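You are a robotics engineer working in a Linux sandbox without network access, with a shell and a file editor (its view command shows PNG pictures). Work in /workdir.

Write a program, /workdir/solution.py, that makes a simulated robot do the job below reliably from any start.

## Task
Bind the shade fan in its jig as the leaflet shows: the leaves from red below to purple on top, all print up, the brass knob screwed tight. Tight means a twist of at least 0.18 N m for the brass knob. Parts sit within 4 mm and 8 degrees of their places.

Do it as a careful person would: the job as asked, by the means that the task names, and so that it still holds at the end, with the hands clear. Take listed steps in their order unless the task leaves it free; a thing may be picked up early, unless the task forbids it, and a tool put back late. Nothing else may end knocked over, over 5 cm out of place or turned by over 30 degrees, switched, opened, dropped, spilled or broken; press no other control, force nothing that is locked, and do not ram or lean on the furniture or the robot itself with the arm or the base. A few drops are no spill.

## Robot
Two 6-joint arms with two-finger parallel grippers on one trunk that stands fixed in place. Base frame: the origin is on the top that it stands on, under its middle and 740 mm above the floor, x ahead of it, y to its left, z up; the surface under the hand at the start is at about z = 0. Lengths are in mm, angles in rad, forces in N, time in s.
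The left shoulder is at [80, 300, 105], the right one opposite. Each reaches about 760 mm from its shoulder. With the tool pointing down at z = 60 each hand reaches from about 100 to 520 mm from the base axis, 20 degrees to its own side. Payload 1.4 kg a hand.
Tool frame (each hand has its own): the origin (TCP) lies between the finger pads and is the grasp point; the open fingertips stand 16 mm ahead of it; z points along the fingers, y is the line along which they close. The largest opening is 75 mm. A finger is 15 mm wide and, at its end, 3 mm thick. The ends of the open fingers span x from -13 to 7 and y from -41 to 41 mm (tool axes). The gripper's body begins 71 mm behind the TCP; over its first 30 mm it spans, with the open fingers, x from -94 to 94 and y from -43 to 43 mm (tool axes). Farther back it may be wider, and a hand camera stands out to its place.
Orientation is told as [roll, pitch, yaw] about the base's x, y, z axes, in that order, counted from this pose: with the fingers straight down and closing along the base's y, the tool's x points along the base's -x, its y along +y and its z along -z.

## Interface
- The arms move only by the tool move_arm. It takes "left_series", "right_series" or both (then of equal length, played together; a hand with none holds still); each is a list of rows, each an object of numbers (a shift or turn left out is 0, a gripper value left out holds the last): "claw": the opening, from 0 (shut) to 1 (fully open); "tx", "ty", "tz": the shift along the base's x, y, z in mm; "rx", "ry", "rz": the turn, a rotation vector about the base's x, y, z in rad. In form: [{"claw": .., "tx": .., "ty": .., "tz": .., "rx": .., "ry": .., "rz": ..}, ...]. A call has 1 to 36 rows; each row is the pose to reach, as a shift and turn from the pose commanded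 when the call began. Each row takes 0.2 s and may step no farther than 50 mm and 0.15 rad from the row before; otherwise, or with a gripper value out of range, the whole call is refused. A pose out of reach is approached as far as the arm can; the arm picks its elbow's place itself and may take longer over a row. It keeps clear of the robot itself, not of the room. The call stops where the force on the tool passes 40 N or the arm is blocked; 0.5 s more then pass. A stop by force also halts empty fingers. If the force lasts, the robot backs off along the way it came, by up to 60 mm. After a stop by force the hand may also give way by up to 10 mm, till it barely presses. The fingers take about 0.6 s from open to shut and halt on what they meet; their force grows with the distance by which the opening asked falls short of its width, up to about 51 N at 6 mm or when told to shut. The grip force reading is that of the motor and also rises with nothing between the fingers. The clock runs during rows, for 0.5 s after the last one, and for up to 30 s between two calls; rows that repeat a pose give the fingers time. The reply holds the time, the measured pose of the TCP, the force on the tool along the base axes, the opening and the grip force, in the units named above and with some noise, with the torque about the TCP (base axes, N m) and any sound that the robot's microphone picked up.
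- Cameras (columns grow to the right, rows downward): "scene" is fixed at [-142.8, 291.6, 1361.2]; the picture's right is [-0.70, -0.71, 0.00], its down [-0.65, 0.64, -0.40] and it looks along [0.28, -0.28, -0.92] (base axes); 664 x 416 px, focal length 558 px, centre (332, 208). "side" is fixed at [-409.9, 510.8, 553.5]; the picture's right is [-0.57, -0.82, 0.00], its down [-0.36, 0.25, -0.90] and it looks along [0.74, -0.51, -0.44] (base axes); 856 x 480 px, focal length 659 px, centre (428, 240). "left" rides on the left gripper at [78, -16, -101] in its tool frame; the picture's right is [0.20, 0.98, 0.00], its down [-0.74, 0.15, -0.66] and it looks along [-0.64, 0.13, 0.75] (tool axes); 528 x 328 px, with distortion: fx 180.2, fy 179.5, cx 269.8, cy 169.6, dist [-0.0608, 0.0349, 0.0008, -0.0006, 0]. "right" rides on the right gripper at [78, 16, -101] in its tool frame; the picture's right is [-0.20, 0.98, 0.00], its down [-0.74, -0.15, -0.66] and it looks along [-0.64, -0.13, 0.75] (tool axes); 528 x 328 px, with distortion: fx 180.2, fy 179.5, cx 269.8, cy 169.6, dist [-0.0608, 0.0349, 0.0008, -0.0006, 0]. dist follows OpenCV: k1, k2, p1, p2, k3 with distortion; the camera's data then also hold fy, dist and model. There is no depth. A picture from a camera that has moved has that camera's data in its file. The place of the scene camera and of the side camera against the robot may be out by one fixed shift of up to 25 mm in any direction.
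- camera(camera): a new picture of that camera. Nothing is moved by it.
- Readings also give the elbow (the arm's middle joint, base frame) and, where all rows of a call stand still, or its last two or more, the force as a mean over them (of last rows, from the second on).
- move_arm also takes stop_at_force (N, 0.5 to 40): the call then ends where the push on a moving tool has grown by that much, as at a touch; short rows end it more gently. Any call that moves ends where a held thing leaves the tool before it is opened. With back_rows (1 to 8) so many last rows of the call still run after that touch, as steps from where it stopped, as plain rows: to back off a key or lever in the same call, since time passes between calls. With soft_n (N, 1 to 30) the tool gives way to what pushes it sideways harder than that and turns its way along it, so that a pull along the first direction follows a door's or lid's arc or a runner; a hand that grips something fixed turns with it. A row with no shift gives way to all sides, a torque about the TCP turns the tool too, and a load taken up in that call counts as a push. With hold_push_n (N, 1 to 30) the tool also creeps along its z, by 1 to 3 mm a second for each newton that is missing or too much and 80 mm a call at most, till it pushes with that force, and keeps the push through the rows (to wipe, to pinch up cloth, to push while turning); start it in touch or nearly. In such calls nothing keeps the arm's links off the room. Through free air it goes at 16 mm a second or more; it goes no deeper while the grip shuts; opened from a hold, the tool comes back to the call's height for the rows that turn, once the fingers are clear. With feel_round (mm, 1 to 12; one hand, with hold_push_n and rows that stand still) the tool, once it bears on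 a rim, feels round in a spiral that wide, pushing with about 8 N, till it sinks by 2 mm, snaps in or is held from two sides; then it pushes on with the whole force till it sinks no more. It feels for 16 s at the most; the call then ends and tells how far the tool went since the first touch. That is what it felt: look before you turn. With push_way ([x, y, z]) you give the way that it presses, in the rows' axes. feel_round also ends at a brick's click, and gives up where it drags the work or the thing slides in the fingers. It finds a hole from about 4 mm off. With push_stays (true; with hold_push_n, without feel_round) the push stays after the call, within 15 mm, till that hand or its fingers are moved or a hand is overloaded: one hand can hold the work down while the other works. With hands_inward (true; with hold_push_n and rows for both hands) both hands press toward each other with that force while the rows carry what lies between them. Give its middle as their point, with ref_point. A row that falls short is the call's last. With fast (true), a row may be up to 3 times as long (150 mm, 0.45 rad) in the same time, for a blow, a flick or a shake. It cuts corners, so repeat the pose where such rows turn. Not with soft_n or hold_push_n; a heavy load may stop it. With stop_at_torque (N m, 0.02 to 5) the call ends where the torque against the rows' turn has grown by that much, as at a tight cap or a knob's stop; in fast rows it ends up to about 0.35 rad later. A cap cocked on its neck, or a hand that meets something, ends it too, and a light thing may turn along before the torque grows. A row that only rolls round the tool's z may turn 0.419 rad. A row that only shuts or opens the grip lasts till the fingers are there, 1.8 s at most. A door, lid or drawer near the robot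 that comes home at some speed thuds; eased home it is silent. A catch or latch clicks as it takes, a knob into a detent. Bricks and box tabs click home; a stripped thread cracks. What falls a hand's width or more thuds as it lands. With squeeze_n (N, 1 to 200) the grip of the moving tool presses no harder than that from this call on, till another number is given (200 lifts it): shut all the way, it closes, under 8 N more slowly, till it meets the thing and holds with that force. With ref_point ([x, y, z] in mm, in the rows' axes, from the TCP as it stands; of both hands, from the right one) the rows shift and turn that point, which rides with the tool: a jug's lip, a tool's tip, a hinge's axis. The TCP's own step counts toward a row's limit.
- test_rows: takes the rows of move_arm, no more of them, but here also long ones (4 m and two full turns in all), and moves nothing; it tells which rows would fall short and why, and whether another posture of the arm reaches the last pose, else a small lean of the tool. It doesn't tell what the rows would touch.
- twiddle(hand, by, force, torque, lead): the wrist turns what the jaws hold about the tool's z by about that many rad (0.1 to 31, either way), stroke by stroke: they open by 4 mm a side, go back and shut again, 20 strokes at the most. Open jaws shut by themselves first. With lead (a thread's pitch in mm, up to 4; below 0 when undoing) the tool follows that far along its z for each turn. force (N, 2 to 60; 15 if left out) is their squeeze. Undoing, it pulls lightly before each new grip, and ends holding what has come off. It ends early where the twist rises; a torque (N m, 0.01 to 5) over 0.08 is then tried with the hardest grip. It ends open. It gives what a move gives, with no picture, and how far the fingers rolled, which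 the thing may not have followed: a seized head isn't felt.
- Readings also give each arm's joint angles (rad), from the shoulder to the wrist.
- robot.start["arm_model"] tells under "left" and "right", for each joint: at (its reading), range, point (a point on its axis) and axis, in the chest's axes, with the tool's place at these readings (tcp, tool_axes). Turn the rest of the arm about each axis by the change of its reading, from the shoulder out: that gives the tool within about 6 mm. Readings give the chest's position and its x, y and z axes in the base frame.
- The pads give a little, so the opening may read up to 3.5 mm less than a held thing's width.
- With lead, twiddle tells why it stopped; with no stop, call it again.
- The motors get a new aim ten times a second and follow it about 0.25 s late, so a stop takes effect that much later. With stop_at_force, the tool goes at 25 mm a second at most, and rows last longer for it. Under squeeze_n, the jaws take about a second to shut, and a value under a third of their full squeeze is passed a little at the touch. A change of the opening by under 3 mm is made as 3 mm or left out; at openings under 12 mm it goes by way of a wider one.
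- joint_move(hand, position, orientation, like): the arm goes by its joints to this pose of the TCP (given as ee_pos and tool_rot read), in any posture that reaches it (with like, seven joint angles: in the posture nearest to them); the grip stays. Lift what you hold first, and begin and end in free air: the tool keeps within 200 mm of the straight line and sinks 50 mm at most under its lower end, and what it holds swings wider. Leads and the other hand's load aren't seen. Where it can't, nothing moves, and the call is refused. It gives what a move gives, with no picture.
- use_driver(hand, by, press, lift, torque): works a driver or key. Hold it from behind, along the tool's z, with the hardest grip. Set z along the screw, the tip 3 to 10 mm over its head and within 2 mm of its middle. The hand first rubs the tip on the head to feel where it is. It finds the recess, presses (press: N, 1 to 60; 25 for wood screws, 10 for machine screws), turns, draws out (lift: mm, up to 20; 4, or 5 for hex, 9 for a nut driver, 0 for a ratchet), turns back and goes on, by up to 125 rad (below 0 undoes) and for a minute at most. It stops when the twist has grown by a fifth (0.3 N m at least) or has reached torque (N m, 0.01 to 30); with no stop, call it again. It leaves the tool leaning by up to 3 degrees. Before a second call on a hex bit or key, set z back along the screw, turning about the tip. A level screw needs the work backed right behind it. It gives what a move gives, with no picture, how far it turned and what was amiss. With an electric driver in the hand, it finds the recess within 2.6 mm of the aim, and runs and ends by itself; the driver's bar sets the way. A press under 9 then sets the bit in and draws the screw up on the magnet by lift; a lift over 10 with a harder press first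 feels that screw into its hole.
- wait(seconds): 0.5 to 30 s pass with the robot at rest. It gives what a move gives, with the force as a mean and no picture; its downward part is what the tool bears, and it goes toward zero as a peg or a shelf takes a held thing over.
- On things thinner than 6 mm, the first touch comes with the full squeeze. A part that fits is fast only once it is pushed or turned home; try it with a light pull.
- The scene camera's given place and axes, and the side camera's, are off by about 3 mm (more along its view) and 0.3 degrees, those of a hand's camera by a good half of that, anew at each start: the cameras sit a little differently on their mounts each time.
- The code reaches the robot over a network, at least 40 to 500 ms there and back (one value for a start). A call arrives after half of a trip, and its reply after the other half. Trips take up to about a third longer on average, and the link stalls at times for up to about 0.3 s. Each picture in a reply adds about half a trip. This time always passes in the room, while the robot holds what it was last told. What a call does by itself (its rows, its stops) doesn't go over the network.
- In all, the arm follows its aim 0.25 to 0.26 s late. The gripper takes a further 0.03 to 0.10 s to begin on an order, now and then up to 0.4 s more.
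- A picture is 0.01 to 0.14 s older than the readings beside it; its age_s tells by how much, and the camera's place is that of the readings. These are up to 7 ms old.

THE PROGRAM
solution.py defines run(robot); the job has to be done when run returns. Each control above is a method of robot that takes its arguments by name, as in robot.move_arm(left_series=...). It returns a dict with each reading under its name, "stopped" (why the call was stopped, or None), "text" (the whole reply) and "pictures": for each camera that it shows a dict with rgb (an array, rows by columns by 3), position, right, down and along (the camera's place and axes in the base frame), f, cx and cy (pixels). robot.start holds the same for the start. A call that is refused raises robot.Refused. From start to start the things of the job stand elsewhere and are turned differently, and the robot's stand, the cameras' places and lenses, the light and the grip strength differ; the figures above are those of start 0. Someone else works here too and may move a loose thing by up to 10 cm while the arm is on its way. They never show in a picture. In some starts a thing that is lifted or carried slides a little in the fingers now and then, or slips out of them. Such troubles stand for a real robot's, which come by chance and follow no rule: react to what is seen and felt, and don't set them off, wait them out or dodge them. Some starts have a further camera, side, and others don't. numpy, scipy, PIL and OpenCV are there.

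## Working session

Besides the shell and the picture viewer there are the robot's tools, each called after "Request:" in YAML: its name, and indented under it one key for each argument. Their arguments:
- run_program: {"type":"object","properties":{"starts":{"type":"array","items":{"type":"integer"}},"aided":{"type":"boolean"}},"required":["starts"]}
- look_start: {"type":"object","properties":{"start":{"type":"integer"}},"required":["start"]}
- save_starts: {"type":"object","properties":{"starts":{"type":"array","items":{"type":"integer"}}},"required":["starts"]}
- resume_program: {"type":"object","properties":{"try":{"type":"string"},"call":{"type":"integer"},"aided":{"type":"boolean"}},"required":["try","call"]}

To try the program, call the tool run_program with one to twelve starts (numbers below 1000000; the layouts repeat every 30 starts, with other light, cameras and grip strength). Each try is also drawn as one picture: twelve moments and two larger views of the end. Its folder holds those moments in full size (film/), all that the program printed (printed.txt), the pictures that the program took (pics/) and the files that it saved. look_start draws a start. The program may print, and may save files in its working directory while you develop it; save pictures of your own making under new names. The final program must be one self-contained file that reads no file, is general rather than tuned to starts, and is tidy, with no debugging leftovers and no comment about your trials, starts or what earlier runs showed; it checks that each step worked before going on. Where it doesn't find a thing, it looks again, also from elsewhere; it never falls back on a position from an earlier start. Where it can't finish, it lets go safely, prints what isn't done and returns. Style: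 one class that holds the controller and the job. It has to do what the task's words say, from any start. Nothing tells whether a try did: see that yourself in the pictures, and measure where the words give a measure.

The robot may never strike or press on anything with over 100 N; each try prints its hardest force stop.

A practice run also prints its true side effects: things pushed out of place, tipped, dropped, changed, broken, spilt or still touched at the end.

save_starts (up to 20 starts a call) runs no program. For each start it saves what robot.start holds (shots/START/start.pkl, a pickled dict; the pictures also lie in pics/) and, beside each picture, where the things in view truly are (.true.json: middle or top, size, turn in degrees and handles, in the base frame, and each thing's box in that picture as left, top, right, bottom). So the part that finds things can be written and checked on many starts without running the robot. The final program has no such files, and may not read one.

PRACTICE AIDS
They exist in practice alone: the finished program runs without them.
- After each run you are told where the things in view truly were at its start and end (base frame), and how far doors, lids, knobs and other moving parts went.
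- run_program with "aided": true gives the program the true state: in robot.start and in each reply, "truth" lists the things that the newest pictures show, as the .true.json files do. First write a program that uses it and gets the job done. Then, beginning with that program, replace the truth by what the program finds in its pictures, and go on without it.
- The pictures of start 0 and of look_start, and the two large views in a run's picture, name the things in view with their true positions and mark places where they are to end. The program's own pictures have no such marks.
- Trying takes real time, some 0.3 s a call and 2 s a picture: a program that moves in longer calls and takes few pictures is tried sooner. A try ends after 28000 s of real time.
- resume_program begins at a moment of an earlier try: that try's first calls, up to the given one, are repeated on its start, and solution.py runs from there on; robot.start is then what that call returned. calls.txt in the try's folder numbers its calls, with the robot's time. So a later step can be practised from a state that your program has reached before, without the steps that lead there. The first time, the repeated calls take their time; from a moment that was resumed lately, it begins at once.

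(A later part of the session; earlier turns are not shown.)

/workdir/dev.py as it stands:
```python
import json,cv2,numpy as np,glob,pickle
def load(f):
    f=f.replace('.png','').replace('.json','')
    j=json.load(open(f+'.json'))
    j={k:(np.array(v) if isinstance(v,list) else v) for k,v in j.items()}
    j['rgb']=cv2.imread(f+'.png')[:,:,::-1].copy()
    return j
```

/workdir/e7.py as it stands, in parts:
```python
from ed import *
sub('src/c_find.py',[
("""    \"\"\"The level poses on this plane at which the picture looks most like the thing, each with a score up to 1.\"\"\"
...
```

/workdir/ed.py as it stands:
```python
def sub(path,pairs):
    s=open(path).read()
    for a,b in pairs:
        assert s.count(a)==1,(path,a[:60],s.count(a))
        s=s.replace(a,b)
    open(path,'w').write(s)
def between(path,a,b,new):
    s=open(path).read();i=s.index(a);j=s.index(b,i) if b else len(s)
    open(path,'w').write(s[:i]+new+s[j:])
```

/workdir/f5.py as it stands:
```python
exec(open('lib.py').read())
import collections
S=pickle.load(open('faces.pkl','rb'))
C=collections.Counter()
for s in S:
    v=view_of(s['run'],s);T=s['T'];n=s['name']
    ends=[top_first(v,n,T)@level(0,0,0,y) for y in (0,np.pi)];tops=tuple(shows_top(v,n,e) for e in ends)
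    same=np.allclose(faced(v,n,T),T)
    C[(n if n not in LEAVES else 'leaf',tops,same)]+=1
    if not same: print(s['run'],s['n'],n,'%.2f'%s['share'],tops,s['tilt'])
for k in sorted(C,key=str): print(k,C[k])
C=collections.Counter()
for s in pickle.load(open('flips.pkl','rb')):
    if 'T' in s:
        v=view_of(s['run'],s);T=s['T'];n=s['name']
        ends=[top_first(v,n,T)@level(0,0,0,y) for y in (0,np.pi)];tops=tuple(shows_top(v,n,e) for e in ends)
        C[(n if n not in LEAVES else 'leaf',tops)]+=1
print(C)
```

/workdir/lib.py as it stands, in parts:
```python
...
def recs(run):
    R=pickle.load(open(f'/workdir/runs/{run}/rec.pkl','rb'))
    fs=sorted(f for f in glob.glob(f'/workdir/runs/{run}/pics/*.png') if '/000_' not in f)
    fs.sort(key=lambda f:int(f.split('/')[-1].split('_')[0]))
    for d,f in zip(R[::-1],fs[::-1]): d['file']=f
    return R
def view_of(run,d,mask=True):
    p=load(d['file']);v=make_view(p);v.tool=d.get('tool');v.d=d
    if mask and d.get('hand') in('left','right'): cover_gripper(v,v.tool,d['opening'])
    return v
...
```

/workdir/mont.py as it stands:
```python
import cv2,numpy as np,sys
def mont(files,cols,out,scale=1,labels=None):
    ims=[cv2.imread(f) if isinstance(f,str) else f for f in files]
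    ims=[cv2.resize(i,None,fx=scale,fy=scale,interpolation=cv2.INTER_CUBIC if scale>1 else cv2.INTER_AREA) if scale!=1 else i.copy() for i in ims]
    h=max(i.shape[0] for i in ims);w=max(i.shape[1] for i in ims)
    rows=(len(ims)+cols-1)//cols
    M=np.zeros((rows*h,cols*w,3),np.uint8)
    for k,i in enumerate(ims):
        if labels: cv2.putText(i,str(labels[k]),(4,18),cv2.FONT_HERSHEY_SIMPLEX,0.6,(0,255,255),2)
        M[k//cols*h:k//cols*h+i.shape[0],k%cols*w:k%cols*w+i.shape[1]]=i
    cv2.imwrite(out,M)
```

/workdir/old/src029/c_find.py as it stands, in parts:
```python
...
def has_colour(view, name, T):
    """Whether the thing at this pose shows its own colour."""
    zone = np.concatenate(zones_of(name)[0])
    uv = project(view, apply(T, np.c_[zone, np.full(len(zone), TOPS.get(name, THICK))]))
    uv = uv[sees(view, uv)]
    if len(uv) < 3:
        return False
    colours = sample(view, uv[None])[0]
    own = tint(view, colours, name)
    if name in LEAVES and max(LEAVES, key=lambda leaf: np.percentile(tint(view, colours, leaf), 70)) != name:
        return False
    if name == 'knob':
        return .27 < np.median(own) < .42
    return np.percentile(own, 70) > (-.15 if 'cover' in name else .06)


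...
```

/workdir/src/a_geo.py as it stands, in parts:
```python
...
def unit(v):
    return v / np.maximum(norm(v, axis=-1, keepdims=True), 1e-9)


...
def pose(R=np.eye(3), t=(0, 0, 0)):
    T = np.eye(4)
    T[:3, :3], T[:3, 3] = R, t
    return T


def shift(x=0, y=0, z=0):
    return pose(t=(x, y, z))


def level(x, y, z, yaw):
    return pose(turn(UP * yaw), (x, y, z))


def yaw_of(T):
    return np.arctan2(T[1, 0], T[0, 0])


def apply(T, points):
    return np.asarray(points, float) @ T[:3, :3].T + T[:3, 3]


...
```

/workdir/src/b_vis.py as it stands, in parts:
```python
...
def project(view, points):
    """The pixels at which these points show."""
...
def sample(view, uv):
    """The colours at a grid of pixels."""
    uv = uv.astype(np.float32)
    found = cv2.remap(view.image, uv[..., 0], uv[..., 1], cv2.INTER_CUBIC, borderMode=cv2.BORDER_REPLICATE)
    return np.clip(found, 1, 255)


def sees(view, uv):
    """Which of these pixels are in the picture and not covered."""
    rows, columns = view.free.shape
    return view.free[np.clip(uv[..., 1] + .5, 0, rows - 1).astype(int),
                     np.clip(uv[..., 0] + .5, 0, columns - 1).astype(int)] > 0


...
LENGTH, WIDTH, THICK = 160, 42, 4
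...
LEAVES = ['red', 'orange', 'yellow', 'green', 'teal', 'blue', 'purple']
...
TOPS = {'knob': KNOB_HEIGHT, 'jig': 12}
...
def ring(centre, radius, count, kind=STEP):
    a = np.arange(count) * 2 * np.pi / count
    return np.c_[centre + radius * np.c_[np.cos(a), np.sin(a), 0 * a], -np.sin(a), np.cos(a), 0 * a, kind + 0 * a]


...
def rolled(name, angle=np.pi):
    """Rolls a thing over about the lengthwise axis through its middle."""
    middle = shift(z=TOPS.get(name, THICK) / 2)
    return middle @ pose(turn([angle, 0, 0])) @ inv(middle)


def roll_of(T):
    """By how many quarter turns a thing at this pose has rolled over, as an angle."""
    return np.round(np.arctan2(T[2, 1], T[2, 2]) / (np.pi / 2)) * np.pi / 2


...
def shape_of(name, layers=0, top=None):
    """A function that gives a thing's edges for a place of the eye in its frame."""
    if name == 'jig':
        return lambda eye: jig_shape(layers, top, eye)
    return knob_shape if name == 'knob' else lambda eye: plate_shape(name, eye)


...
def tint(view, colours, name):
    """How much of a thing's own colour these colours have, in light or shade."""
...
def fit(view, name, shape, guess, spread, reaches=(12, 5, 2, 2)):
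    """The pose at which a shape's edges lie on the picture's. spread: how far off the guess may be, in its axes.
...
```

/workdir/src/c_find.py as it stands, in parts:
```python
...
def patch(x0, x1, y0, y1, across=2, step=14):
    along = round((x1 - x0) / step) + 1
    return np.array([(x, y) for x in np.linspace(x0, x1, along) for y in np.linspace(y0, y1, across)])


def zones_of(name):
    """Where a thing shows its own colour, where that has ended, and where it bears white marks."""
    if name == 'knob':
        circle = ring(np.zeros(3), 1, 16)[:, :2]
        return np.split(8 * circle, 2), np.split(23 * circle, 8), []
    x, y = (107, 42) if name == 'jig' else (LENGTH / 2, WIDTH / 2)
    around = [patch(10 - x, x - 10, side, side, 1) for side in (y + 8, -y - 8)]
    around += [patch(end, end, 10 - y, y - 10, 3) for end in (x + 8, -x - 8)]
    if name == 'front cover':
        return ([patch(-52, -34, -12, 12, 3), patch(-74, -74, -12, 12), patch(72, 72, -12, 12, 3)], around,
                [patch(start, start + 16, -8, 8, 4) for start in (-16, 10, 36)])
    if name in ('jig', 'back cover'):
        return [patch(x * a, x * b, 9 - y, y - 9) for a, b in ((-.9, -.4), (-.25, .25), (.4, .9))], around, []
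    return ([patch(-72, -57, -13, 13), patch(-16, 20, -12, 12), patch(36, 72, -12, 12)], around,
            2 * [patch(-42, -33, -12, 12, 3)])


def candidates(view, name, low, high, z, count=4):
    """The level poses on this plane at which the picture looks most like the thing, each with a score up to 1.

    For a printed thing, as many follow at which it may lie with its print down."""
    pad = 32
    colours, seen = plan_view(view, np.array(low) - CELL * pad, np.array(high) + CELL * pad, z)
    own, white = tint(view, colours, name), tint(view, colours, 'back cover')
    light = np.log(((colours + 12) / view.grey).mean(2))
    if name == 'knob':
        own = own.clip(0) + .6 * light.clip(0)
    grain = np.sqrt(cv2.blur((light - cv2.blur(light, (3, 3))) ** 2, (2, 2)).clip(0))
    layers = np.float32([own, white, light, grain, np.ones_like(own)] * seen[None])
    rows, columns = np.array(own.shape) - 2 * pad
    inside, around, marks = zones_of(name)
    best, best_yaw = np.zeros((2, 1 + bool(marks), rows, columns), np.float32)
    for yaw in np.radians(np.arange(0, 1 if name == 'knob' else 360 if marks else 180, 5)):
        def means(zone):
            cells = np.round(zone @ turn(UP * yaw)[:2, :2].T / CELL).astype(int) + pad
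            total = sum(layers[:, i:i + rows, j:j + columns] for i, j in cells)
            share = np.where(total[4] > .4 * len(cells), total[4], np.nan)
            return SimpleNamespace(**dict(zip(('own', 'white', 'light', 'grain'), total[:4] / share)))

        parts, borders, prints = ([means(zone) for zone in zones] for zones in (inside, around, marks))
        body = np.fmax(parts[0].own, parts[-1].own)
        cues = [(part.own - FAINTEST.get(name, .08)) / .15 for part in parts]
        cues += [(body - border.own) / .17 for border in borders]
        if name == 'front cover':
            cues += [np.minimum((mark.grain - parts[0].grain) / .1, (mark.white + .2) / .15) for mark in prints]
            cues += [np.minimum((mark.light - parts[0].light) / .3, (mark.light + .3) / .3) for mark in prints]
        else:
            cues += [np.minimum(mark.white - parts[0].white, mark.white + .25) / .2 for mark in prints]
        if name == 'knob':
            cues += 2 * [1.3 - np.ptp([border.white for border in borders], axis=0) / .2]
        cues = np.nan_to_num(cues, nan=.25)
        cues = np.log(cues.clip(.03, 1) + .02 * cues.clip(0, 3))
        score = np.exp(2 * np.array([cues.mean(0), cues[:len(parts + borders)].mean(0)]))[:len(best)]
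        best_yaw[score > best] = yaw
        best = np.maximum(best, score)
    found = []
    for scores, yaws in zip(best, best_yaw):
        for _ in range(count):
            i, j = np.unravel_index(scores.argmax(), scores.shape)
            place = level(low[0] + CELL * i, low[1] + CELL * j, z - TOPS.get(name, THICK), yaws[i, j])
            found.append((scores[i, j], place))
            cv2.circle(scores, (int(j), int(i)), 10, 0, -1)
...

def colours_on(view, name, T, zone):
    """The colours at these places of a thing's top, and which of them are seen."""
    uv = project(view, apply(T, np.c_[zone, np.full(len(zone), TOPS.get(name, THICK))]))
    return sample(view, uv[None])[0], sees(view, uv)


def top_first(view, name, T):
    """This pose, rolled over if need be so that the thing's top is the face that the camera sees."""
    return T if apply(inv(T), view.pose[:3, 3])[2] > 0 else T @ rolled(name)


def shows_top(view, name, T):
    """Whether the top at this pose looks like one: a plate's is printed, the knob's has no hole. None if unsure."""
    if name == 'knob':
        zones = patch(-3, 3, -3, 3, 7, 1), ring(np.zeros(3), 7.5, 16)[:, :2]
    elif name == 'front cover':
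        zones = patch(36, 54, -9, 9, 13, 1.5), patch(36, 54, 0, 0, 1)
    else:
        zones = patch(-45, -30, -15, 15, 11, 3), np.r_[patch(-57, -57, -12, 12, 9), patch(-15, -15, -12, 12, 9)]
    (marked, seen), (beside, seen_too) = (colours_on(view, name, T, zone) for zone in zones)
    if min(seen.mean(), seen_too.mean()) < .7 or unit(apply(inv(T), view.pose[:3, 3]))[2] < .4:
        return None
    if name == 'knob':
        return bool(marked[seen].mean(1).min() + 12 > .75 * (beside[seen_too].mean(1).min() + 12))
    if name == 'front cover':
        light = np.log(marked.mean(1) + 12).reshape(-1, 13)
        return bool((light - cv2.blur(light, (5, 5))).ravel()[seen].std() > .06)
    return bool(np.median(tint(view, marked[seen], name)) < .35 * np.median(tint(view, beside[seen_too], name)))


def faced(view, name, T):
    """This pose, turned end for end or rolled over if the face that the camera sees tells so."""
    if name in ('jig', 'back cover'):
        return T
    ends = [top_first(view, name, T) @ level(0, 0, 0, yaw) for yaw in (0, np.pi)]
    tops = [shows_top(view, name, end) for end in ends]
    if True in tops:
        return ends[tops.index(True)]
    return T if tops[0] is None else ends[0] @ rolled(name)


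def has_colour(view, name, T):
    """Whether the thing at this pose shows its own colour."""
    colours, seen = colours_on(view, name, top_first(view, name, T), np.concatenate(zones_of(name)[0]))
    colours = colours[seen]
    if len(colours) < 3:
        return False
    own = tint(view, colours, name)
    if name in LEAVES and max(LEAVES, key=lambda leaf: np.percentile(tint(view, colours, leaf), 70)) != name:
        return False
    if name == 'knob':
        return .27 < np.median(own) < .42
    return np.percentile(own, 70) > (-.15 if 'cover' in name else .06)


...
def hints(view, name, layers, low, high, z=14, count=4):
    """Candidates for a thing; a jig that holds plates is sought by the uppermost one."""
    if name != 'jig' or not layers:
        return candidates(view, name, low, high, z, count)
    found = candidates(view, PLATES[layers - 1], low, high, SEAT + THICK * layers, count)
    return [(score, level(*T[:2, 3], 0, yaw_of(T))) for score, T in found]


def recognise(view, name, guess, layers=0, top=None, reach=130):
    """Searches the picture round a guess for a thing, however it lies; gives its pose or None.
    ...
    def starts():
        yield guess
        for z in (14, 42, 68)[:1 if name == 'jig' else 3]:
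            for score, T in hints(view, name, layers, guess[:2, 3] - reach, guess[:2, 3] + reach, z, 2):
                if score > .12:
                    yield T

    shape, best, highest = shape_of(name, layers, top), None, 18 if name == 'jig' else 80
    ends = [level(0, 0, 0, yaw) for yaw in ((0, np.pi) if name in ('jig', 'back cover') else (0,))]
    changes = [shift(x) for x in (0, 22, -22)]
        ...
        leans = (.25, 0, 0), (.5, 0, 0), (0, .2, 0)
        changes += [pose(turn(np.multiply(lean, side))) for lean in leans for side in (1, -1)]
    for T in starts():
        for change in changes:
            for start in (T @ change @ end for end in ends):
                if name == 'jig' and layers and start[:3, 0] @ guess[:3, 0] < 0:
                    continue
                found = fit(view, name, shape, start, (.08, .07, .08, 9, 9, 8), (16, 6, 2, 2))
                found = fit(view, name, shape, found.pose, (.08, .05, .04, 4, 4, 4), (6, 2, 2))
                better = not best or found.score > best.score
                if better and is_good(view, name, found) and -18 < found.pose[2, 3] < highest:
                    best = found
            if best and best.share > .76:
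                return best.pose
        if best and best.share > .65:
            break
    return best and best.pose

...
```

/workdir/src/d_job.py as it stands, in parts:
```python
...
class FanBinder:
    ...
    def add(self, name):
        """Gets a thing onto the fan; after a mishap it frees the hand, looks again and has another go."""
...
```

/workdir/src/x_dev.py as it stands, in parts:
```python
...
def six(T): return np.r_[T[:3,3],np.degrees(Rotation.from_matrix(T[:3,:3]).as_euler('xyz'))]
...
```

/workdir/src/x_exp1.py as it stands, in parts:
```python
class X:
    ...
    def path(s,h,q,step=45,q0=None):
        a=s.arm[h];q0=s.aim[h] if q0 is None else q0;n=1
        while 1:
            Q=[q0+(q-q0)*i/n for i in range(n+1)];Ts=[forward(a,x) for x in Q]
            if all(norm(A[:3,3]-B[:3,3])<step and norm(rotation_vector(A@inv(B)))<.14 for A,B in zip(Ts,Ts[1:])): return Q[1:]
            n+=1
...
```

```bash
cd /workdir && cat > e8.py <<'E'
from ed import *
between('src/c_find.py','def shows_top(','def faced(','''def shows_top(view, name, T):
    """Whether the top at this pose looks like one: a plate's is printed, the knob's has no hole. None if unsure."""
    if name == 'knob':
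        zones = patch(-3, 3, -3, 3, 7, 1), ring(np.zeros(3), 7.5, 16)[:, :2]
    elif name == 'front cover':
        zones = patch(36, 54, -3, 6, 4, 1.5), patch(36, 54, -17, 15, 2, 3)
    else:
        zones = patch(-45, -30, -15, 15, 11, 3), np.r_[patch(-57, -57, -12, 12, 9), patch(-15, -15, -12, 12, 9)]
    mark, beside = (colours_on(view, name, T, zone, .7) for zone in zones)
    if mark is None or beside is None or unit(apply(inv(T), view.pose[:3, 3]))[2] < .4:
        return None
    if name == 'knob':
        return mark.mean(1).min() + 12 > .75 * (beside.mean(1).min() + 12)
    if name == 'front cover':
        return np.percentile(mark.mean(1), 80) + 12 > 1.3 * (np.percentile(beside.mean(1), 80) + 12)
    return np.median(tint(view, mark, name)) < .35 * np.median(tint(view, beside, name))


''')
between('src/c_find.py','def colours_on(','def top_first(','''def colours_on(view, name, T, zone, least):
    """The colours at these places of a thing's top, if at least this share of them is seen."""
    uv = project(view, apply(T, np.c_[zone, np.full(len(zone), TOPS.get(name, THICK))]))
    seen = sees(view, uv)
    return sample(view, uv[None, seen])[0] if seen.mean() >= least else None


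''')
sub('src/c_find.py',[
("""    colours, seen = colours_on(view, name, top_first(view, name, T), np.concatenate(zones_of(name)[0]))
    colours = colours[seen]
    if len(colours) < 3:
""","""    zone = np.concatenate(zones_of(name)[0])
    colours = colours_on(view, name, top_first(view, name, T), zone, 2.5 / len(zone))
    if colours is None:
"""),
("""    if name == 'knob':
        return found.count > 15 and found.share > (.58 if has_colour(view, name, found.pose) else .82)
    return (found.share > .55 and found.count > 40 and found.tall > (.42 if name == 'jig' else .3)
""","""    if not np.allclose(faced(view, name, found.pose), found.pose) or roll_of(found.pose) and found.share < .68:
        return False
    if name == 'knob':
        return found.count > 15 and found.share > (.58 if has_colour(view, name, found.pose) else .82)
    return (found.share > .55 and found.count > 40 and found.tall > (.42 if name == 'jig' else .3)
"""),
("""                if score > .12:
                    yield T
""","""                if score > .12:
                    yield T
                if score > .12 and name == 'knob' and z == 14:
                    yield from (T @ level(0, 0, 7, yaw) @ rolled(name, np.pi / 2) for yaw in np.arange(9) * np.pi / 9)
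"""),
("""                found = fit(view, name, shape, found.pose, (.08, .05, .04, 4, 4, 4), (6, 2, 2))
""","""                found = fit(view, name, shape, faced(view, name, found.pose), (.08, .05, .04, 4, 4, 4), (6, 2, 2))
"""),
])
E
python3 e8.py; python3 f5.py; cat > f8.py <<'E'
exec(open('lib.py').read())
import sys
for s in pickle.load(open('flips.pkl','rb')):
    if s['tool'][2,3]>140 or s['dist']>75: continue
    v=view_of(s['run'],s);n=s['name'];t=s['t'];t0=time.time()
    T=recognise(v,n,level(*s['tool'][:2,3],0,0))
    print(s['run'][-4:],s['n'],n,t['centre'],t['yaw'],t['tilt'],'->',None if T is None else six(T@shift(z=TOPS.get(n,4)/2)).round().tolist(),'%.1fs'%(time.time()-t0))
E
python3 f8.py
```

```text
028_start35 443 front cover 0.82 (None, np.True_) 0
('front cover', (None, np.False_), True) 23
('front cover', (None, np.True_), False) 1
('front cover', (np.True_, None), True) 3
('front cover', (np.True_, np.False_), True) 136
('knob', (np.True_, np.True_), True) 493
('leaf', (None, np.False_), True) 4
('leaf', (np.True_, None), True) 134
('leaf', (np.True_, np.False_), True) 944
Counter({('leaf', (np.False_, np.False_)): 10, ('front cover', (np.False_, np.False_)): 8, ('knob', (np.False_, np.False_)): 6, ('front cover', (np.False_, None)): 4, ('leaf', (np.False_, None)): 3, ('front cover', (None, np.False_)): 3, ('front cover', (None, None)): 2, ('leaf', (None, np.False_)): 2, ('knob', (np.True_, np.True_)): 1})
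2100 39 front cover [327.0, -528.0, 2.0] -149.0 180 -> [331.0, -528.0, 5.0, 179.0, 1.0, -150.0] 1.2s
2100 42 front cover [327.0, -528.0, 2.0] -149.0 180 -> [330.0, -529.0, 6.0, 179.0, 0.0, -150.0] 1.2s
2100 86 blue [192.0, -539.0, 2.0] -162.0 180 -> [196.0, -540.0, 5.0, 179.0, -1.0, 17.0] 0.1s
2100 89 blue [192.0, -539.0, 2.0] -162.0 180 -> [195.0, -540.0, 5.0, 180.0, -0.0, 17.0] 0.1s
2100 118 orange [222.0, -20.0, 2.0] -178.0 180 -> [218.0, -20.0, 5.0, -178.0, 2.0, 1.0] 0.1s
2100 121 orange [222.0, -20.0, 2.0] -178.0 180 -> [217.0, -19.0, 4.0, -179.0, 0.0, 1.0] 0.1s
2109 40 front cover [136.0, -103.0, 2.0] 27.0 180 -> [131.0, -97.0, 5.0, 178.0, -1.0, -153.0] 1.5s
2109 43 front cover [136.0, -103.0, 2.0] 27.0 180 -> None 4.4s
2109 121 knob [205.0, -28.0, 7.0] 8.0 180 -> [204.0, -25.0, 19.0, -0.0, 1.0, -0.0] 0.0s
2109 124 knob [205.0, -28.0, 7.0] 8.0 180 -> [201.0, -22.0, 10.0, -177.0, -2.0, -0.0] 0.0s
2109 127 knob [205.0, -28.0, 7.0] 8.0 180 -> [200.0, -21.0, 10.0, -175.0, -0.0, -0.0] 0.0s
2109 158 purple [94.0, 544.0, 2.0] 147.0 180 -> [96.0, 550.0, 8.0, 177.0, 1.0, 148.0] 1.7s
2109 161 purple [94.0, 544.0, 2.0] 147.0 180 -> [97.0, 550.0, 7.0, -177.0, 1.0, -32.0] 1.5s
2109 190 yellow [358.0, -42.0, 2.0] 14.0 180 -> [352.0, -51.0, 2.0, -178.0, 1.0, 15.0] 1.6s
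2109 194 yellow [358.0, -42.0, 2.0] 14.0 180 -> [357.0, -35.0, 2.0, -179.0, -0.0, 13.0] 1.6s
2113 64 knob [220.0, 150.0, 7.0] 25.0 180 -> [213.0, 163.0, 18.0, -180.0, 1.0, 0.0] 0.0s
2113 68 knob [220.0, 150.0, 7.0] 25.0 180 -> [213.0, 147.0, 10.0, 178.0, 1.0, -0.0] 0.6s
2113 71 knob [220.0, 150.0, 7.0] 25.0 180 -> None 1.4s
2113 112 blue [259.0, -120.0, 12.0] 122.0 173 -> [248.0, -116.0, 11.0, 179.0, -7.0, 121.0] 1.3s
2113 116 blue [259.0, -120.0, 12.0] 122.0 173 -> [251.0, -100.0, 19.0, 177.0, 2.0, -60.0] 1.9s
2113 119 blue [259.0, -120.0, 12.0] 122.0 173 -> [260.0, -104.0, 9.0, -180.0, -7.0, 124.0] 1.2s
2014 738 front cover [208.0, 102.0, 16.0] -79.0 180 -> [202.0, 98.0, 19.0, 179.0, 0.0, -80.0] 1.1s
2014 755 front cover [208.0, 102.0, 16.0] -79.0 180 -> None 4.6s
2014 761 front cover [208.0, 102.0, 16.0] -79.0 180 -> None 4.5s
2023 626 knob [154.0, 200.0, 14.0] 59.0 90 -> None 1.5s
2023 633 knob [154.0, 200.0, 14.0] 59.0 90 -> None 1.5s
```

```bash
cd /workdir && cat > f9.py <<'E'
exec(open('lib.py').read())
ims=[]
for s in pickle.load(open('flips.pkl','rb')):
    if (s['run'][-4:],s['n'],s['name']) not in [('2109',43,'front cover'),('2113',71,'knob'),('2014',755,'front cover'),('2014',761,'front cover'),('2023',626,'knob'),('2023',633,'knob')]: continue
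    v=view_of(s['run'],s);n=s['name'];t=s['t'];g=s['tool'][:2,3]
    print(s['run'][-4:],s['n'],n,t['centre'],t['yaw'])
    for z in (14,): print('  ',[(round(float(sc),2),six(T)[[0,1,5]].round().tolist()) for sc,T in hints(v,n,0,g-130,g+130,z,2)])
    if t['tilt']==90:
        for yaw in np.arange(9)*np.pi/9:
            st=level(*t['centre'][:2],7,yaw)@rolled(n,np.pi/2)
            f=fit(v,n,knob_shape,st,(.08,.07,.08,9,9,8),(16,6,2,2));f=fit(v,n,knob_shape,faced(v,n,f.pose),(.08,.05,.04,4,4,4),(6,2,2))
            c=colours_on(v,n,top_first(v,n,f.pose),np.concatenate(zones_of(n)[0]),.1)
            print('     %.0f'%np.degrees(yaw),six(f.pose@shift(z=6.5)).round().tolist(),'%.2f %.0f %.0f'%(f.share,f.count,f.score),has_colour(v,n,f.pose),'%.2f'%np.median(tint(v,c,n)))
    ims.append(v.image[:,:,::-1].astype(np.uint8))
mont(ims,3,'v/a.png')
E
python3 f9.py
```

```text
2109 43 front cover [136.0, -103.0, 2.0] 27.0
   [(0.28, [132.0, -141.0, -55.0]), (0.28, [256.0, 35.0, 165.0]), (1.12, [192.0, -25.0, 80.0]), (1.11, [160.0, -113.0, -120.0])]
2113 71 knob [220.0, 150.0, 7.0] 25.0
   [(0.49, [255.0, 78.0, 0.0]), (0.34, [303.0, 58.0, 0.0])]
2014 755 front cover [208.0, 102.0, 16.0] -79.0
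   [(0.35, [245.0, 28.0, -35.0]), (0.33, [177.0, 8.0, -140.0]), (1.11, [213.0, 52.0, -70.0]), (1.1, [229.0, 128.0, 50.0])]
2014 761 front cover [208.0, 102.0, 16.0] -79.0
   [(0.49, [215.0, 10.0, -85.0]), (0.35, [175.0, 26.0, -170.0]), (1.11, [231.0, 54.0, -50.0]), (1.11, [163.0, 62.0, -140.0])]
2023 626 knob [154.0, 200.0, 14.0] 59.0
   [(0.93, [134.0, 193.0, 0.0]), (0.19, [250.0, 93.0, 0.0])]
     0 [160.0, 201.0, 14.0, 92.0, 0.0, -2.0] 0.19 8 -27 False -0.00
     20 [152.0, 209.0, 13.0, 88.0, -0.0, 20.0] 0.27 12 -20 False 0.00
     40 [147.0, 206.0, 20.0, 87.0, 0.0, 46.0] 0.43 19 -6 False 0.01
     60 [139.0, 197.0, 14.0, 89.0, 0.0, 62.0] 0.79 35 26 False 0.13
     80 [145.0, 200.0, 22.0, 88.0, -0.0, 78.0] 0.41 18 -8 False 0.01
     100 [147.0, 199.0, 14.0, 90.0, 0.0, 100.0] 0.33 14 -15 False 0.01
     120 [146.0, 200.0, 13.0, 88.0, -0.0, 120.0] 0.34 15 -14 False 0.01
     140 [145.0, 199.0, 13.0, 89.0, 0.0, 144.0] 0.44 19 -5 False 0.14
     160 [158.0, 193.0, 15.0, 91.0, -0.0, 162.0] 0.20 9 -25 False 0.00
2023 633 knob [154.0, 200.0, 14.0] 59.0
   [(0.39, [211.0, 78.0, 0.0]), (0.33, [143.0, 198.0, 0.0])]
     0 [155.0, 203.0, 13.0, 90.0, 0.0, -6.0] 0.33 21 -23 False -0.00
     20 [150.0, 204.0, 15.0, 89.0, -0.0, 24.0] 0.33 15 -15 False 0.01
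     40 [153.0, 207.0, 15.0, 88.0, 0.0, 46.0] 0.43 20 -6 False 0.00
     60 [147.0, 200.0, 15.0, 88.0, -0.0, 57.0] 0.58 25 7 False 0.07
     80 [145.0, 193.0, 18.0, 88.0, -0.0, 77.0] 0.35 22 -20 False 0.01
     100 [143.0, 206.0, 9.0, 92.0, 0.0, 99.0] 0.28 18 -29 False 0.01
     120 [149.0, 192.0, 19.0, 92.0, 0.0, 117.0] 0.36 23 -18 False 0.01
     140 [148.0, 194.0, 12.0, 94.0, -0.0, 143.0] 0.46 30 -5 False 0.14
     160 [148.0, 195.0, 13.0, 92.0, 0.0, 157.0] 0.41 26 -12 False 0.24
```

View /workdir/v/a.png

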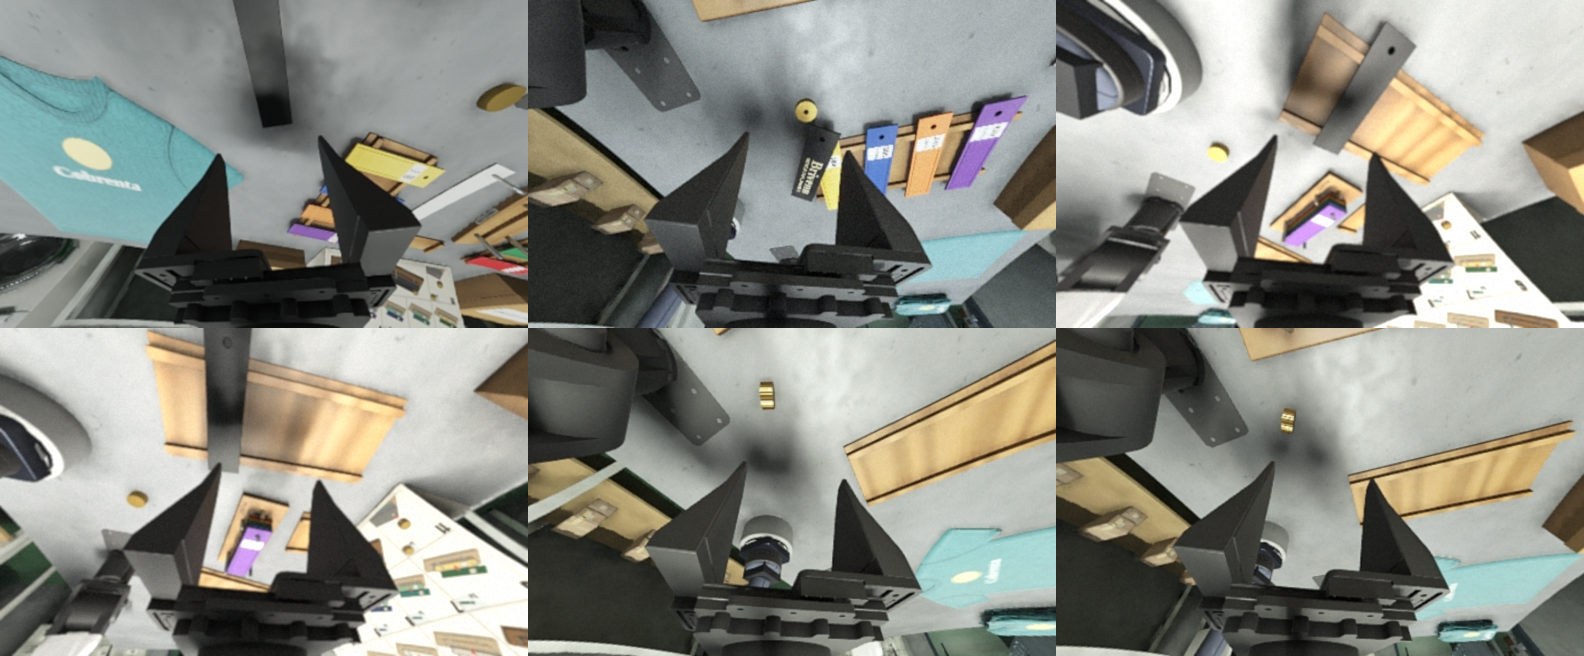

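```bash
cd /workdir && cat > e9.py <<'E'
from ed import *
sub('src/c_find.py',[
("""    inside, around, marks = zones_of(name)
""","""    inside, around, marks = zones_of(name)
    outline = [patch(x - 35, x + 35, y, y, 1, 7) for x in (-40, 40) for y in (-WIDTH / 2, WIDTH / 2)] * bool(marks)
    outline += [patch(x, x, -15, 15, 6) for x in (-LENGTH / 2, LENGTH / 2)] * bool(marks)
"""),
("""        parts, borders, prints = ([means(zone) for zone in zones] for zones in (inside, around, marks))
""","""        parts, borders, prints, rims = ([means(zone) for zone in zones] for zones in (inside, around, marks, outline))
"""),
("""        cues += [(body - border.own) / .17 for border in borders]
""","""        cues += [(body - border.own) / .17 for border in borders]
        blank = cues + [(rim.grain - parts[0].grain) / .08 for rim in rims]
"""),
("""        cues = np.nan_to_num(cues, nan=.25)
        cues = np.log(cues.clip(.03, 1) + .02 * cues.clip(0, 3))
        score = np.exp(2 * np.array([cues.mean(0), cues[:len(parts + borders)].mean(0)]))[:len(best)]
""","""        score = np.array([rating(cues), rating(blank)][:len(best)])
"""),
("""def candidates(""","""def rating(cues):
    \"\"\"One score for cues that are 1 where they are met; those that aren't seen count for little.\"\"\"
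    cues = np.nan_to_num(cues, nan=.25)
    return np.exp(2 * np.log(cues.clip(.03, 1) + .02 * cues.clip(0, 3)).mean(0))


def candidates("""),
])
E
python3 e9.py; python3 f8.py | grep -v knob; cat > f10.py <<'E'
exec(open('lib.py').read())
# side wall tints
for run,ns in (('030_start2023',(626,633)),):
    for d in recs(run):
        if d['n'] in ns:
            v=view_of(run,d);c={626:(139,197),633:(143,198)}[d['n']]
            st=level(*c,7,1.05)@rolled('knob',np.pi/2);n='knob'
            f=fit(v,n,knob_shape,st,(.08,.07,.08,9,9,8),(16,6,2,2));f=fit(v,n,knob_shape,faced(v,n,f.pose),(.08,.05,.04,4,4,4),(6,2,2))
            c=colours_on(v,n,f.pose@shift(z=-6.5),np.concatenate(zones_of(n)[0]),.1)
            print(d['n'],'%.2f'%f.share,np.sort(tint(v,c,n)).round(2).tolist())
for run in ('031_start2100','031_start2109','031_start2113'):
    for d in recs(run):
        if d['hand']!='scene' and d['tool'][2,2]>-.9 and d['load'] is None:
            fs=[f for f in d['fits'] if f['name']=='knob']
            if fs:
                f=max(fs,key=lambda f:f['score']);v=view_of(run,d);n='knob'
                o=[]
                for T in (f['pose'],f['pose']@shift(z=-6.5)):
                    c=colours_on(v,n,T,np.concatenate(zones_of(n)[0]),.1);o.append(None if c is None else round(float(np.median(tint(v,c,n))),2))
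                print(run,d['n'],'el %.2f'%unit(apply(inv(f['pose']),v.pose[:3,3]))[2],'%.2f'%f['share'],len(fs),o,shows_top(v,n,f['pose']),(f['pose'][:3,3]-d['truth']['knob']['centre']).round().tolist() if 'knob' in d['truth'] else '')
E
python3 f10.py
```

```text
2100 39 front cover [327.0, -528.0, 2.0] -149.0 180 -> [331.0, -528.0, 5.0, -180.0, -1.0, 30.0] 1.5s
2100 42 front cover [327.0, -528.0, 2.0] -149.0 180 -> [330.0, -529.0, 6.0, 179.0, 0.0, -151.0] 1.7s
2100 86 blue [192.0, -539.0, 2.0] -162.0 180 -> [196.0, -540.0, 5.0, 179.0, -1.0, 17.0] 0.2s
2100 89 blue [192.0, -539.0, 2.0] -162.0 180 -> [195.0, -540.0, 5.0, 180.0, -0.0, 17.0] 0.1s
2100 118 orange [222.0, -20.0, 2.0] -178.0 180 -> [218.0, -20.0, 5.0, -178.0, 2.0, 1.0] 0.1s
2100 121 orange [222.0, -20.0, 2.0] -178.0 180 -> [217.0, -19.0, 4.0, -179.0, 0.0, 1.0] 0.1s
2109 40 front cover [136.0, -103.0, 2.0] 27.0 180 -> [131.0, -97.0, 5.0, -177.0, 1.0, 27.0] 1.9s
2109 43 front cover [136.0, -103.0, 2.0] 27.0 180 -> [133.0, -97.0, 6.0, -177.0, 3.0, 26.0] 1.5s
2109 158 purple [94.0, 544.0, 2.0] 147.0 180 -> [96.0, 550.0, 8.0, 177.0, 1.0, 148.0] 1.8s
2109 161 purple [94.0, 544.0, 2.0] 147.0 180 -> [97.0, 550.0, 7.0, 178.0, -1.0, 148.0] 1.6s
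2109 190 yellow [358.0, -42.0, 2.0] 14.0 180 -> [352.0, -51.0, 2.0, 178.0, -1.0, -165.0] 2.1s
2109 194 yellow [358.0, -42.0, 2.0] 14.0 180 -> [357.0, -36.0, 3.0, 179.0, -0.0, -167.0] 1.7s
2113 112 blue [259.0, -120.0, 12.0] 122.0 173 -> [249.0, -116.0, 11.0, 179.0, -7.0, 121.0] 1.6s
2113 116 blue [259.0, -120.0, 12.0] 122.0 173 -> [258.0, -100.0, 10.0, 179.0, -3.0, 121.0] 2.1s
2113 119 blue [259.0, -120.0, 12.0] 122.0 173 -> [260.0, -104.0, 9.0, -180.0, -7.0, 124.0] 1.4s
2014 738 front cover [208.0, 102.0, 16.0] -79.0 180 -> [202.0, 98.0, 18.0, -178.0, 0.0, 100.0] 1.6s
2014 755 front cover [208.0, 102.0, 16.0] -79.0 180 -> [202.0, 99.0, 14.0, 177.0, -1.0, -80.0] 1.6s
2014 761 front cover [208.0, 102.0, 16.0] -79.0 180 -> None 6.1s
626 0.79 [0.09, 0.09, 0.1, 0.11, 0.13, 0.16, 0.16, 0.16, 0.17, 0.18, 0.2, 0.21, 0.29, 0.29, 0.34, 0.37]
633 0.79 [0.11, 0.14, 0.14, 0.16, 0.17, 0.18, 0.18, 0.18, 0.19, 0.21, 0.21, 0.26, 0.37, 0.38, 0.38, 0.43]
031_start2100 50 el 0.70 0.81 36 [0.22, 0.22] True [3.0, -13.0, -5.0]
031_start2109 101 el 0.62 0.85 2 [0.37, 0.37] True [-9.0, 10.0, 2.0]
031_start2109 103 el 0.76 0.81 2 [0.38, 0.37] True [-7.0, 5.0, 5.0]
031_start2109 107 el 0.54 0.76 1 [0.32, 0.32] True [-5.0, 5.0, 3.0]
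031_start2113 41 el 0.64 0.88 8 [0.38, 0.37] True [-15.0, 31.0, 4.0]
031_start2113 43 el 0.78 0.76 2 [0.36, 0.36] True [-11.0, 29.0, 4.0]
031_start2113 47 el 0.54 0.72 1 [0.32, 0.32] True [-10.0, 23.0, 4.0]
```

```bash
cd /workdir && python3 - <<'E'
from ed import *
sub('src/c_find.py',[
("""    colours = colours_on(view, name, top_first(view, name, T), zone, 2.5 / len(zone))
""","""    colours = colours_on(view, name, T @ shift(z=-TOPS.get(name, THICK) / 2) if roll_of(T) else T, zone, 2.5 / len(zone))
"""),
("        return .27 < np.median(own) < .42\n","        return (.12 if roll_of(T) else .27) < np.median(own) < .42\n"),
])
E
python3 f8.py | grep knob; cat > f11.py <<'E'
import sys
exec(open('lib.py').read())
g=np.random.default_rng(int(sys.argv[1]))
V=[]
for run in sorted(os.path.basename(p) for p in glob.glob('runs/028_*')+glob.glob('runs/030_*')):
    V+=[(run,d) for d in recs(run) if d['hand']!='scene' and d['load'] is None and d['tool'][2,3]>115 and d['tool'][2,2]<-.95 and 'file' in d]
n=0;t0=time.time();import collections;C=collections.Counter()
while time.time()-t0<float(sys.argv[2]):
    run,d=V[g.integers(len(V))];v=view_of(run,d)
    for name in ('knob','knob','front cover',LEAVES[g.integers(7)]):
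        guess=level(*(d['tool'][:2,3]+g.normal(size=2)*25),0,g.uniform(0,6.3))
        T=recognise(v,name,guess);t=d['truth'].get(name)
        k=name if name not in LEAVES else 'leaf'
        near=t is not None and norm(np.array(t['centre'][:2])-guess[:2,3])<100 and t['centre'][2]<25
        if T is None: C[k,'missed' if near else 'none']+=1
        else:
            c=(T@shift(z=TOPS.get(name,4)/2))[:3,3]
            ok=t is not None and norm((c-t['centre'])[:2])<45 and abs(abs(np.degrees(roll_of(T)))-t['tilt'])<45
            if ok and name!='knob' and not roll_of(T): ok=abs((np.degrees(yaw_of(T))-t['yaw']+180)%360-180)<20
            C[k,'ok' if ok else 'FALSE']+=1
            if not ok:
                f=fit(v,name,shape_of(name),T,(.01,.01,.01,1,1,1),(2,))
                print(run,d['n'],name,six(T).round().tolist(),'%.2f %.0f'%(f.share,f.count),t and (t['centre'],t['yaw'],t['tilt']),flush=True)
print(sorted(C.items()))
E
export OMP_NUM_THREADS=1 OPENBLAS_NUM_THREADS=1; (python3 f11.py 1 420 > o1.txt &  python3 f11.py 2 420 > o2.txt; wait); cat o1.txt o2.txt
```

```text
2109 121 knob [205.0, -28.0, 7.0] 8.0 180 -> [204.0, -25.0, 19.0, -0.0, 1.0, -0.0] 0.0s
2109 124 knob [205.0, -28.0, 7.0] 8.0 180 -> [201.0, -22.0, 10.0, -177.0, -2.0, -0.0] 0.0s
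2109 127 knob [205.0, -28.0, 7.0] 8.0 180 -> [200.0, -21.0, 10.0, -175.0, -0.0, -0.0] 0.1s
2113 64 knob [220.0, 150.0, 7.0] 25.0 180 -> [213.0, 163.0, 18.0, -180.0, 1.0, 0.0] 0.0s
2113 68 knob [220.0, 150.0, 7.0] 25.0 180 -> [213.0, 147.0, 10.0, 178.0, 1.0, -0.0] 0.9s
2113 71 knob [220.0, 150.0, 7.0] 25.0 180 -> None 1.6s
2023 626 knob [154.0, 200.0, 14.0] 59.0 90 -> [138.0, 197.0, 14.0, 89.0, 0.0, 62.0] 0.3s
2023 633 knob [154.0, 200.0, 14.0] 59.0 90 -> [144.0, 194.0, 19.0, 87.0, 0.0, 62.0] 0.9s
028_start37 422 front cover [221.0, 10.0, 80.0, 17.0, 4.0, 98.0] 0.68 52 ([212.0, 104.0, 16.0], -76.0, 0)
030_start2029 636 orange [303.0, -244.0, 67.0, 37.0, -1.0, 8.0] 0.58 114 ([211.0, -166.0, 32.0], -173.0, 0)
028_start27 277 knob [233.0, 101.0, -8.0, 87.0, -0.0, 96.0] 0.86 34 ([232.0, -147.0, 7.0], -32.0, 0)
028_start35 443 front cover [209.0, 28.0, 21.0, -3.0, 5.0, 80.0] 0.82 99 ([215.0, 65.0, 16.0], -98.0, 0)
030_start2028 707 orange [229.0, 105.0, 4.0, -45.0, -12.0, -20.0] 0.76 104 ([304.0, -119.0, 32.0], -90.0, 0)
030_start2025 6 front cover [410.0, 473.0, 27.0, -29.0, -1.0, -91.0] 0.58 105 ([249.0, 644.0, 16.0], -87.0, 0)
030_start2023 173 knob [162.0, 535.0, 11.0, 84.0, -0.0, 14.0] 0.74 33 ([96.0, 136.0, 7.0], -103.0, 0)
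030_start2023 173 knob [163.0, 536.0, 12.0, 85.0, -0.0, 14.0] 0.73 32 ([96.0, 136.0, 7.0], -103.0, 0)
028_start27 17 front cover [573.0, 329.0, 12.0, -37.0, 10.0, -76.0] 0.60 83 ([232.0, 160.0, 16.0], -89.0, 0)
030_start2012 36 knob [239.0, -35.0, 15.0, 92.0, -0.0, 1.0] 0.70 20 ([31.0, -157.0, 7.0], 154.0, 0)
030_start2012 36 teal [221.0, -42.0, 62.0, -8.0, -14.0, -81.0] 0.59 74 ([210.0, 26.0, 16.0], -87.0, 0)
030_start2010 73 knob [331.0, -113.0, 15.0, 89.0, -0.0, 77.0] 0.73 22 ([328.0, 0.0, 7.0], -60.0, 0)
028_start34 429 front cover [560.0, -221.0, 14.0, -7.0, -10.0, -96.0] 0.57 88 ([241.0, 99.0, 16.0], -82.0, 0)
030_start2028 378 front cover [370.0, -52.0, -4.0, 13.0, -1.0, 91.0] 0.60 67 ([261.0, 152.0, 16.0], -100.0, 0)
[(('front cover', 'FALSE'), 6), (('front cover', 'none'), 17), (('front cover', 'ok'), 12), (('knob', 'FALSE'), 5), (('knob', 'none'), 47), (('knob', 'ok'), 18), (('leaf', 'FALSE'), 3), (('leaf', 'none'), 28), (('leaf', 'ok'), 4)]
030_start2025 551 orange [273.0, 596.0, -0.0, 38.0, -1.0, -178.0] 0.57 115 ([233.0, 377.0, 32.0], -3.0, 0)
028_start34 390 knob [177.0, -408.0, -8.0, 87.0, 0.0, 166.0] 0.72 32 ([101.0, -86.0, 7.0], -74.0, 0)
030_start2023 606 front cover [200.0, 273.0, 65.0, -3.0, -4.0, 179.0] 0.71 130 ([253.0, 294.0, 55.0], 172.0, 0)
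028_start35 510 knob [270.0, -263.0, 15.0, 90.0, -0.0, 97.0] 0.75 33 ([153.0, -82.0, 7.0], 6.0, 0)
028_start35 510 knob [270.0, -264.0, 15.0, 90.0, -0.0, 97.0] 0.75 33 ([153.0, -82.0, 7.0], 6.0, 0)
030_start2028 373 orange [294.0, 44.0, 58.0, -39.0, 1.0, 175.0] 0.59 101 ([304.0, -120.0, 32.0], -90.0, 0)
030_start2015 364 front cover [207.0, 20.0, 17.0, 3.0, -4.0, -100.0] 0.79 129 ([215.0, 65.0, 16.0], -98.0, 0)
030_start2020 226 front cover [312.0, 23.0, 20.0, -26.0, 7.0, -12.0] 0.55 82 ([243.0, 138.0, 16.0], -110.0, 0)
028_start35 446 front cover [244.0, -113.0, 17.0, -44.0, 7.0, 180.0] 0.69 82 ([215.0, 65.0, 16.0], -98.0, 0)
030_start2014 36 knob [210.0, 35.0, 15.0, 91.0, -0.0, 2.0] 0.72 22 ([101.0, -86.0, 7.0], -74.0, 0)
030_start2014 36 knob [209.0, 36.0, 13.0, 91.0, -0.0, 2.0] 0.73 22 ([101.0, -86.0, 7.0], -74.0, 0)
030_start2014 770 front cover [200.0, 116.0, 54.0, -36.0, -1.0, -80.0] 0.56 81 ([208.0, 102.0, 16.0], -79.0, 180)
030_start2010 435 blue [268.0, -295.0, 48.0, -4.0, 0.0, -116.0] 0.61 95 ([293.0, -357.0, 16.0], -114.0, 0)
[(('front cover', 'FALSE'), 5), (('front cover', 'none'), 21), (('front cover', 'ok'), 12), (('knob', 'FALSE'), 5), (('knob', 'missed'), 1), (('knob', 'none'), 34), (('knob', 'ok'), 36), (('leaf', 'FALSE'), 3), (('leaf', 'none'), 29), (('leaf', 'ok'), 6)]
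```

```bash
cd /workdir && cat > f12.py <<'E'
exec(open('lib.py').read())
import re,ast
ims=[]
L=[l for l in (open('o1.txt').read()+open('o2.txt').read()).split('\n') if l.startswith('0')]
L+=['030_start2023 626 knob [138.0, 197.0, 7.0, 89.0, 0.0, 62.0]','030_start2023 633 knob [144.0, 194.0, 12.0, 87.0, 0.0, 62.0]']
done=set()
for l in L:
    run,n,name,p=re.match(r'(\S+) (\d+) (.*?) (\[.*?\])',l).groups();n=int(n);p=ast.literal_eval(p)
    if (run,n,name) in done: continue
    done.add((run,n,name))
    d=[d for d in recs(run) if d['n']==n][0];v=view_of(run,d)
    T=pose(Rotation.from_euler('xyz',p[3:],degrees=True).as_matrix(),p[:3])
    if run=='030_start2023' and n>600 and name=='knob': T=recognise(v,name,level(*p[:2],0,0))
    f=fit(v,name,shape_of(name),T,(.02,.02,.02,1,1,1),(3,2,2));T=f.pose
    if name=='knob':
        c=colours_on(v,name,T@shift(z=-6.5),np.concatenate(zones_of(name)[0]),.1)
        print(run,n,'%.2f %.0f'%(f.share,f.count),np.percentile(tint(v,c,name),[15,50,85]).round(2).tolist(),'light',np.percentile(c.mean(1),[0,50,100]).round().tolist())
    else: print(run,n,name,'%.2f'%f.share,'up %.2f'%T[2,2],[shows_top(v,name,top_first(v,name,T)@level(0,0,0,y)) for y in (0,np.pi)])
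    im=v.image[:,:,::-1].astype(np.uint8).copy();e=shape_of(name)(apply(inv(T),v.pose[:3,3]))
    for u in project(v,apply(T,e[:,:3])): cv2.circle(im,tuple(np.round(u).astype(int).tolist()),0,(255,0,255),-1)
    ims.append(cv2.resize(im[:230,90:440],None,fx=.8,fy=.8,interpolation=cv2.INTER_AREA))
mont(ims,6,'v/a.png')
print([(round(s['share'],2),s['tilt']) for s in pickle.load(open('faces.pkl','rb')) if s['tilt']>15])
E
python3 f12.py
```

```text
028_start37 422 front cover 0.69 up 0.95 [None, None]
030_start2029 636 orange 0.57 up 0.80 [None, None]
028_start27 277 0.86 34 [-0.02, 0.0, 0.01] light [199.0, 213.0, 249.0]
028_start35 443 front cover 0.82 up 0.99 [np.True_, None]
030_start2028 707 orange 0.76 up 0.69 [None, None]
030_start2025 6 front cover 0.58 up 0.88 [None, None]
030_start2023 173 0.75 35 [0.16, 0.17, 0.18] light [43.0, 106.0, 122.0]
028_start27 17 front cover 0.60 up 0.79 [None, None]
030_start2012 36 0.69 20 [0.17, 0.18, 0.23] light [26.0, 67.0, 94.0]
030_start2012 36 teal 0.59 up 0.96 [None, None]
030_start2010 73 0.72 22 [0.12, 0.13, 0.13] light [179.0, 188.0, 196.0]
028_start34 429 front cover 0.57 up 0.98 [None, None]
030_start2028 378 front cover 0.60 up 0.98 [None, np.False_]
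030_start2025 551 orange 0.57 up 0.79 [None, None]
028_start34 390 0.72 32 [0.14, 0.15, 0.17] light [156.0, 167.0, 176.0]
030_start2023 606 front cover 0.72 up 1.00 [np.True_, np.False_]
028_start35 510 0.75 33 [0.18, 0.18, 0.18] light [187.0, 189.0, 194.0]
030_start2028 373 orange 0.59 up 0.78 [None, None]
030_start2015 364 front cover 0.79 up 1.00 [np.True_, np.False_]
030_start2020 226 front cover 0.56 up 0.89 [None, None]
028_start35 446 front cover 0.70 up 0.71 [None, None]
030_start2014 36 0.72 22 [0.18, 0.19, 0.2] light [49.0, 80.0, 115.0]
030_start2014 770 front cover 0.56 up 0.81 [None, np.False_]
030_start2010 435 blue 0.61 up 1.00 [None, np.False_]
030_start2023 626 0.79 35 [0.1, 0.17, 0.29] light [116.0, 189.0, 241.0]
030_start2023 633 0.79 35 [0.14, 0.19, 0.38] light [91.0, 180.0, 228.0]
[(np.float64(0.76), 21), (np.float64(0.77), 21), (np.float64(0.86), 21), (np.float64(0.85), 21), (np.float64(0.71), 27), (np.float64(0.74), 27), (np.float64(0.81), 27), (np.float64(0.86), 27), (np.float64(0.8), 18), (np.float64(0.84), 18), (np.float64(0.88), 18), (np.float64(0.88), 18), (np.float64(0.81), 18), (np.float64(0.81), 18), (np.float64(0.92), 18), (np.float64(0.82), 24), (np.float64(0.69), 24), (np.float64(0.76), 24), (np.float64(0.85), 24), (np.float64(0.79), 21), (np.float64(0.89), 21), (np.float64(0.84), 21)]
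```

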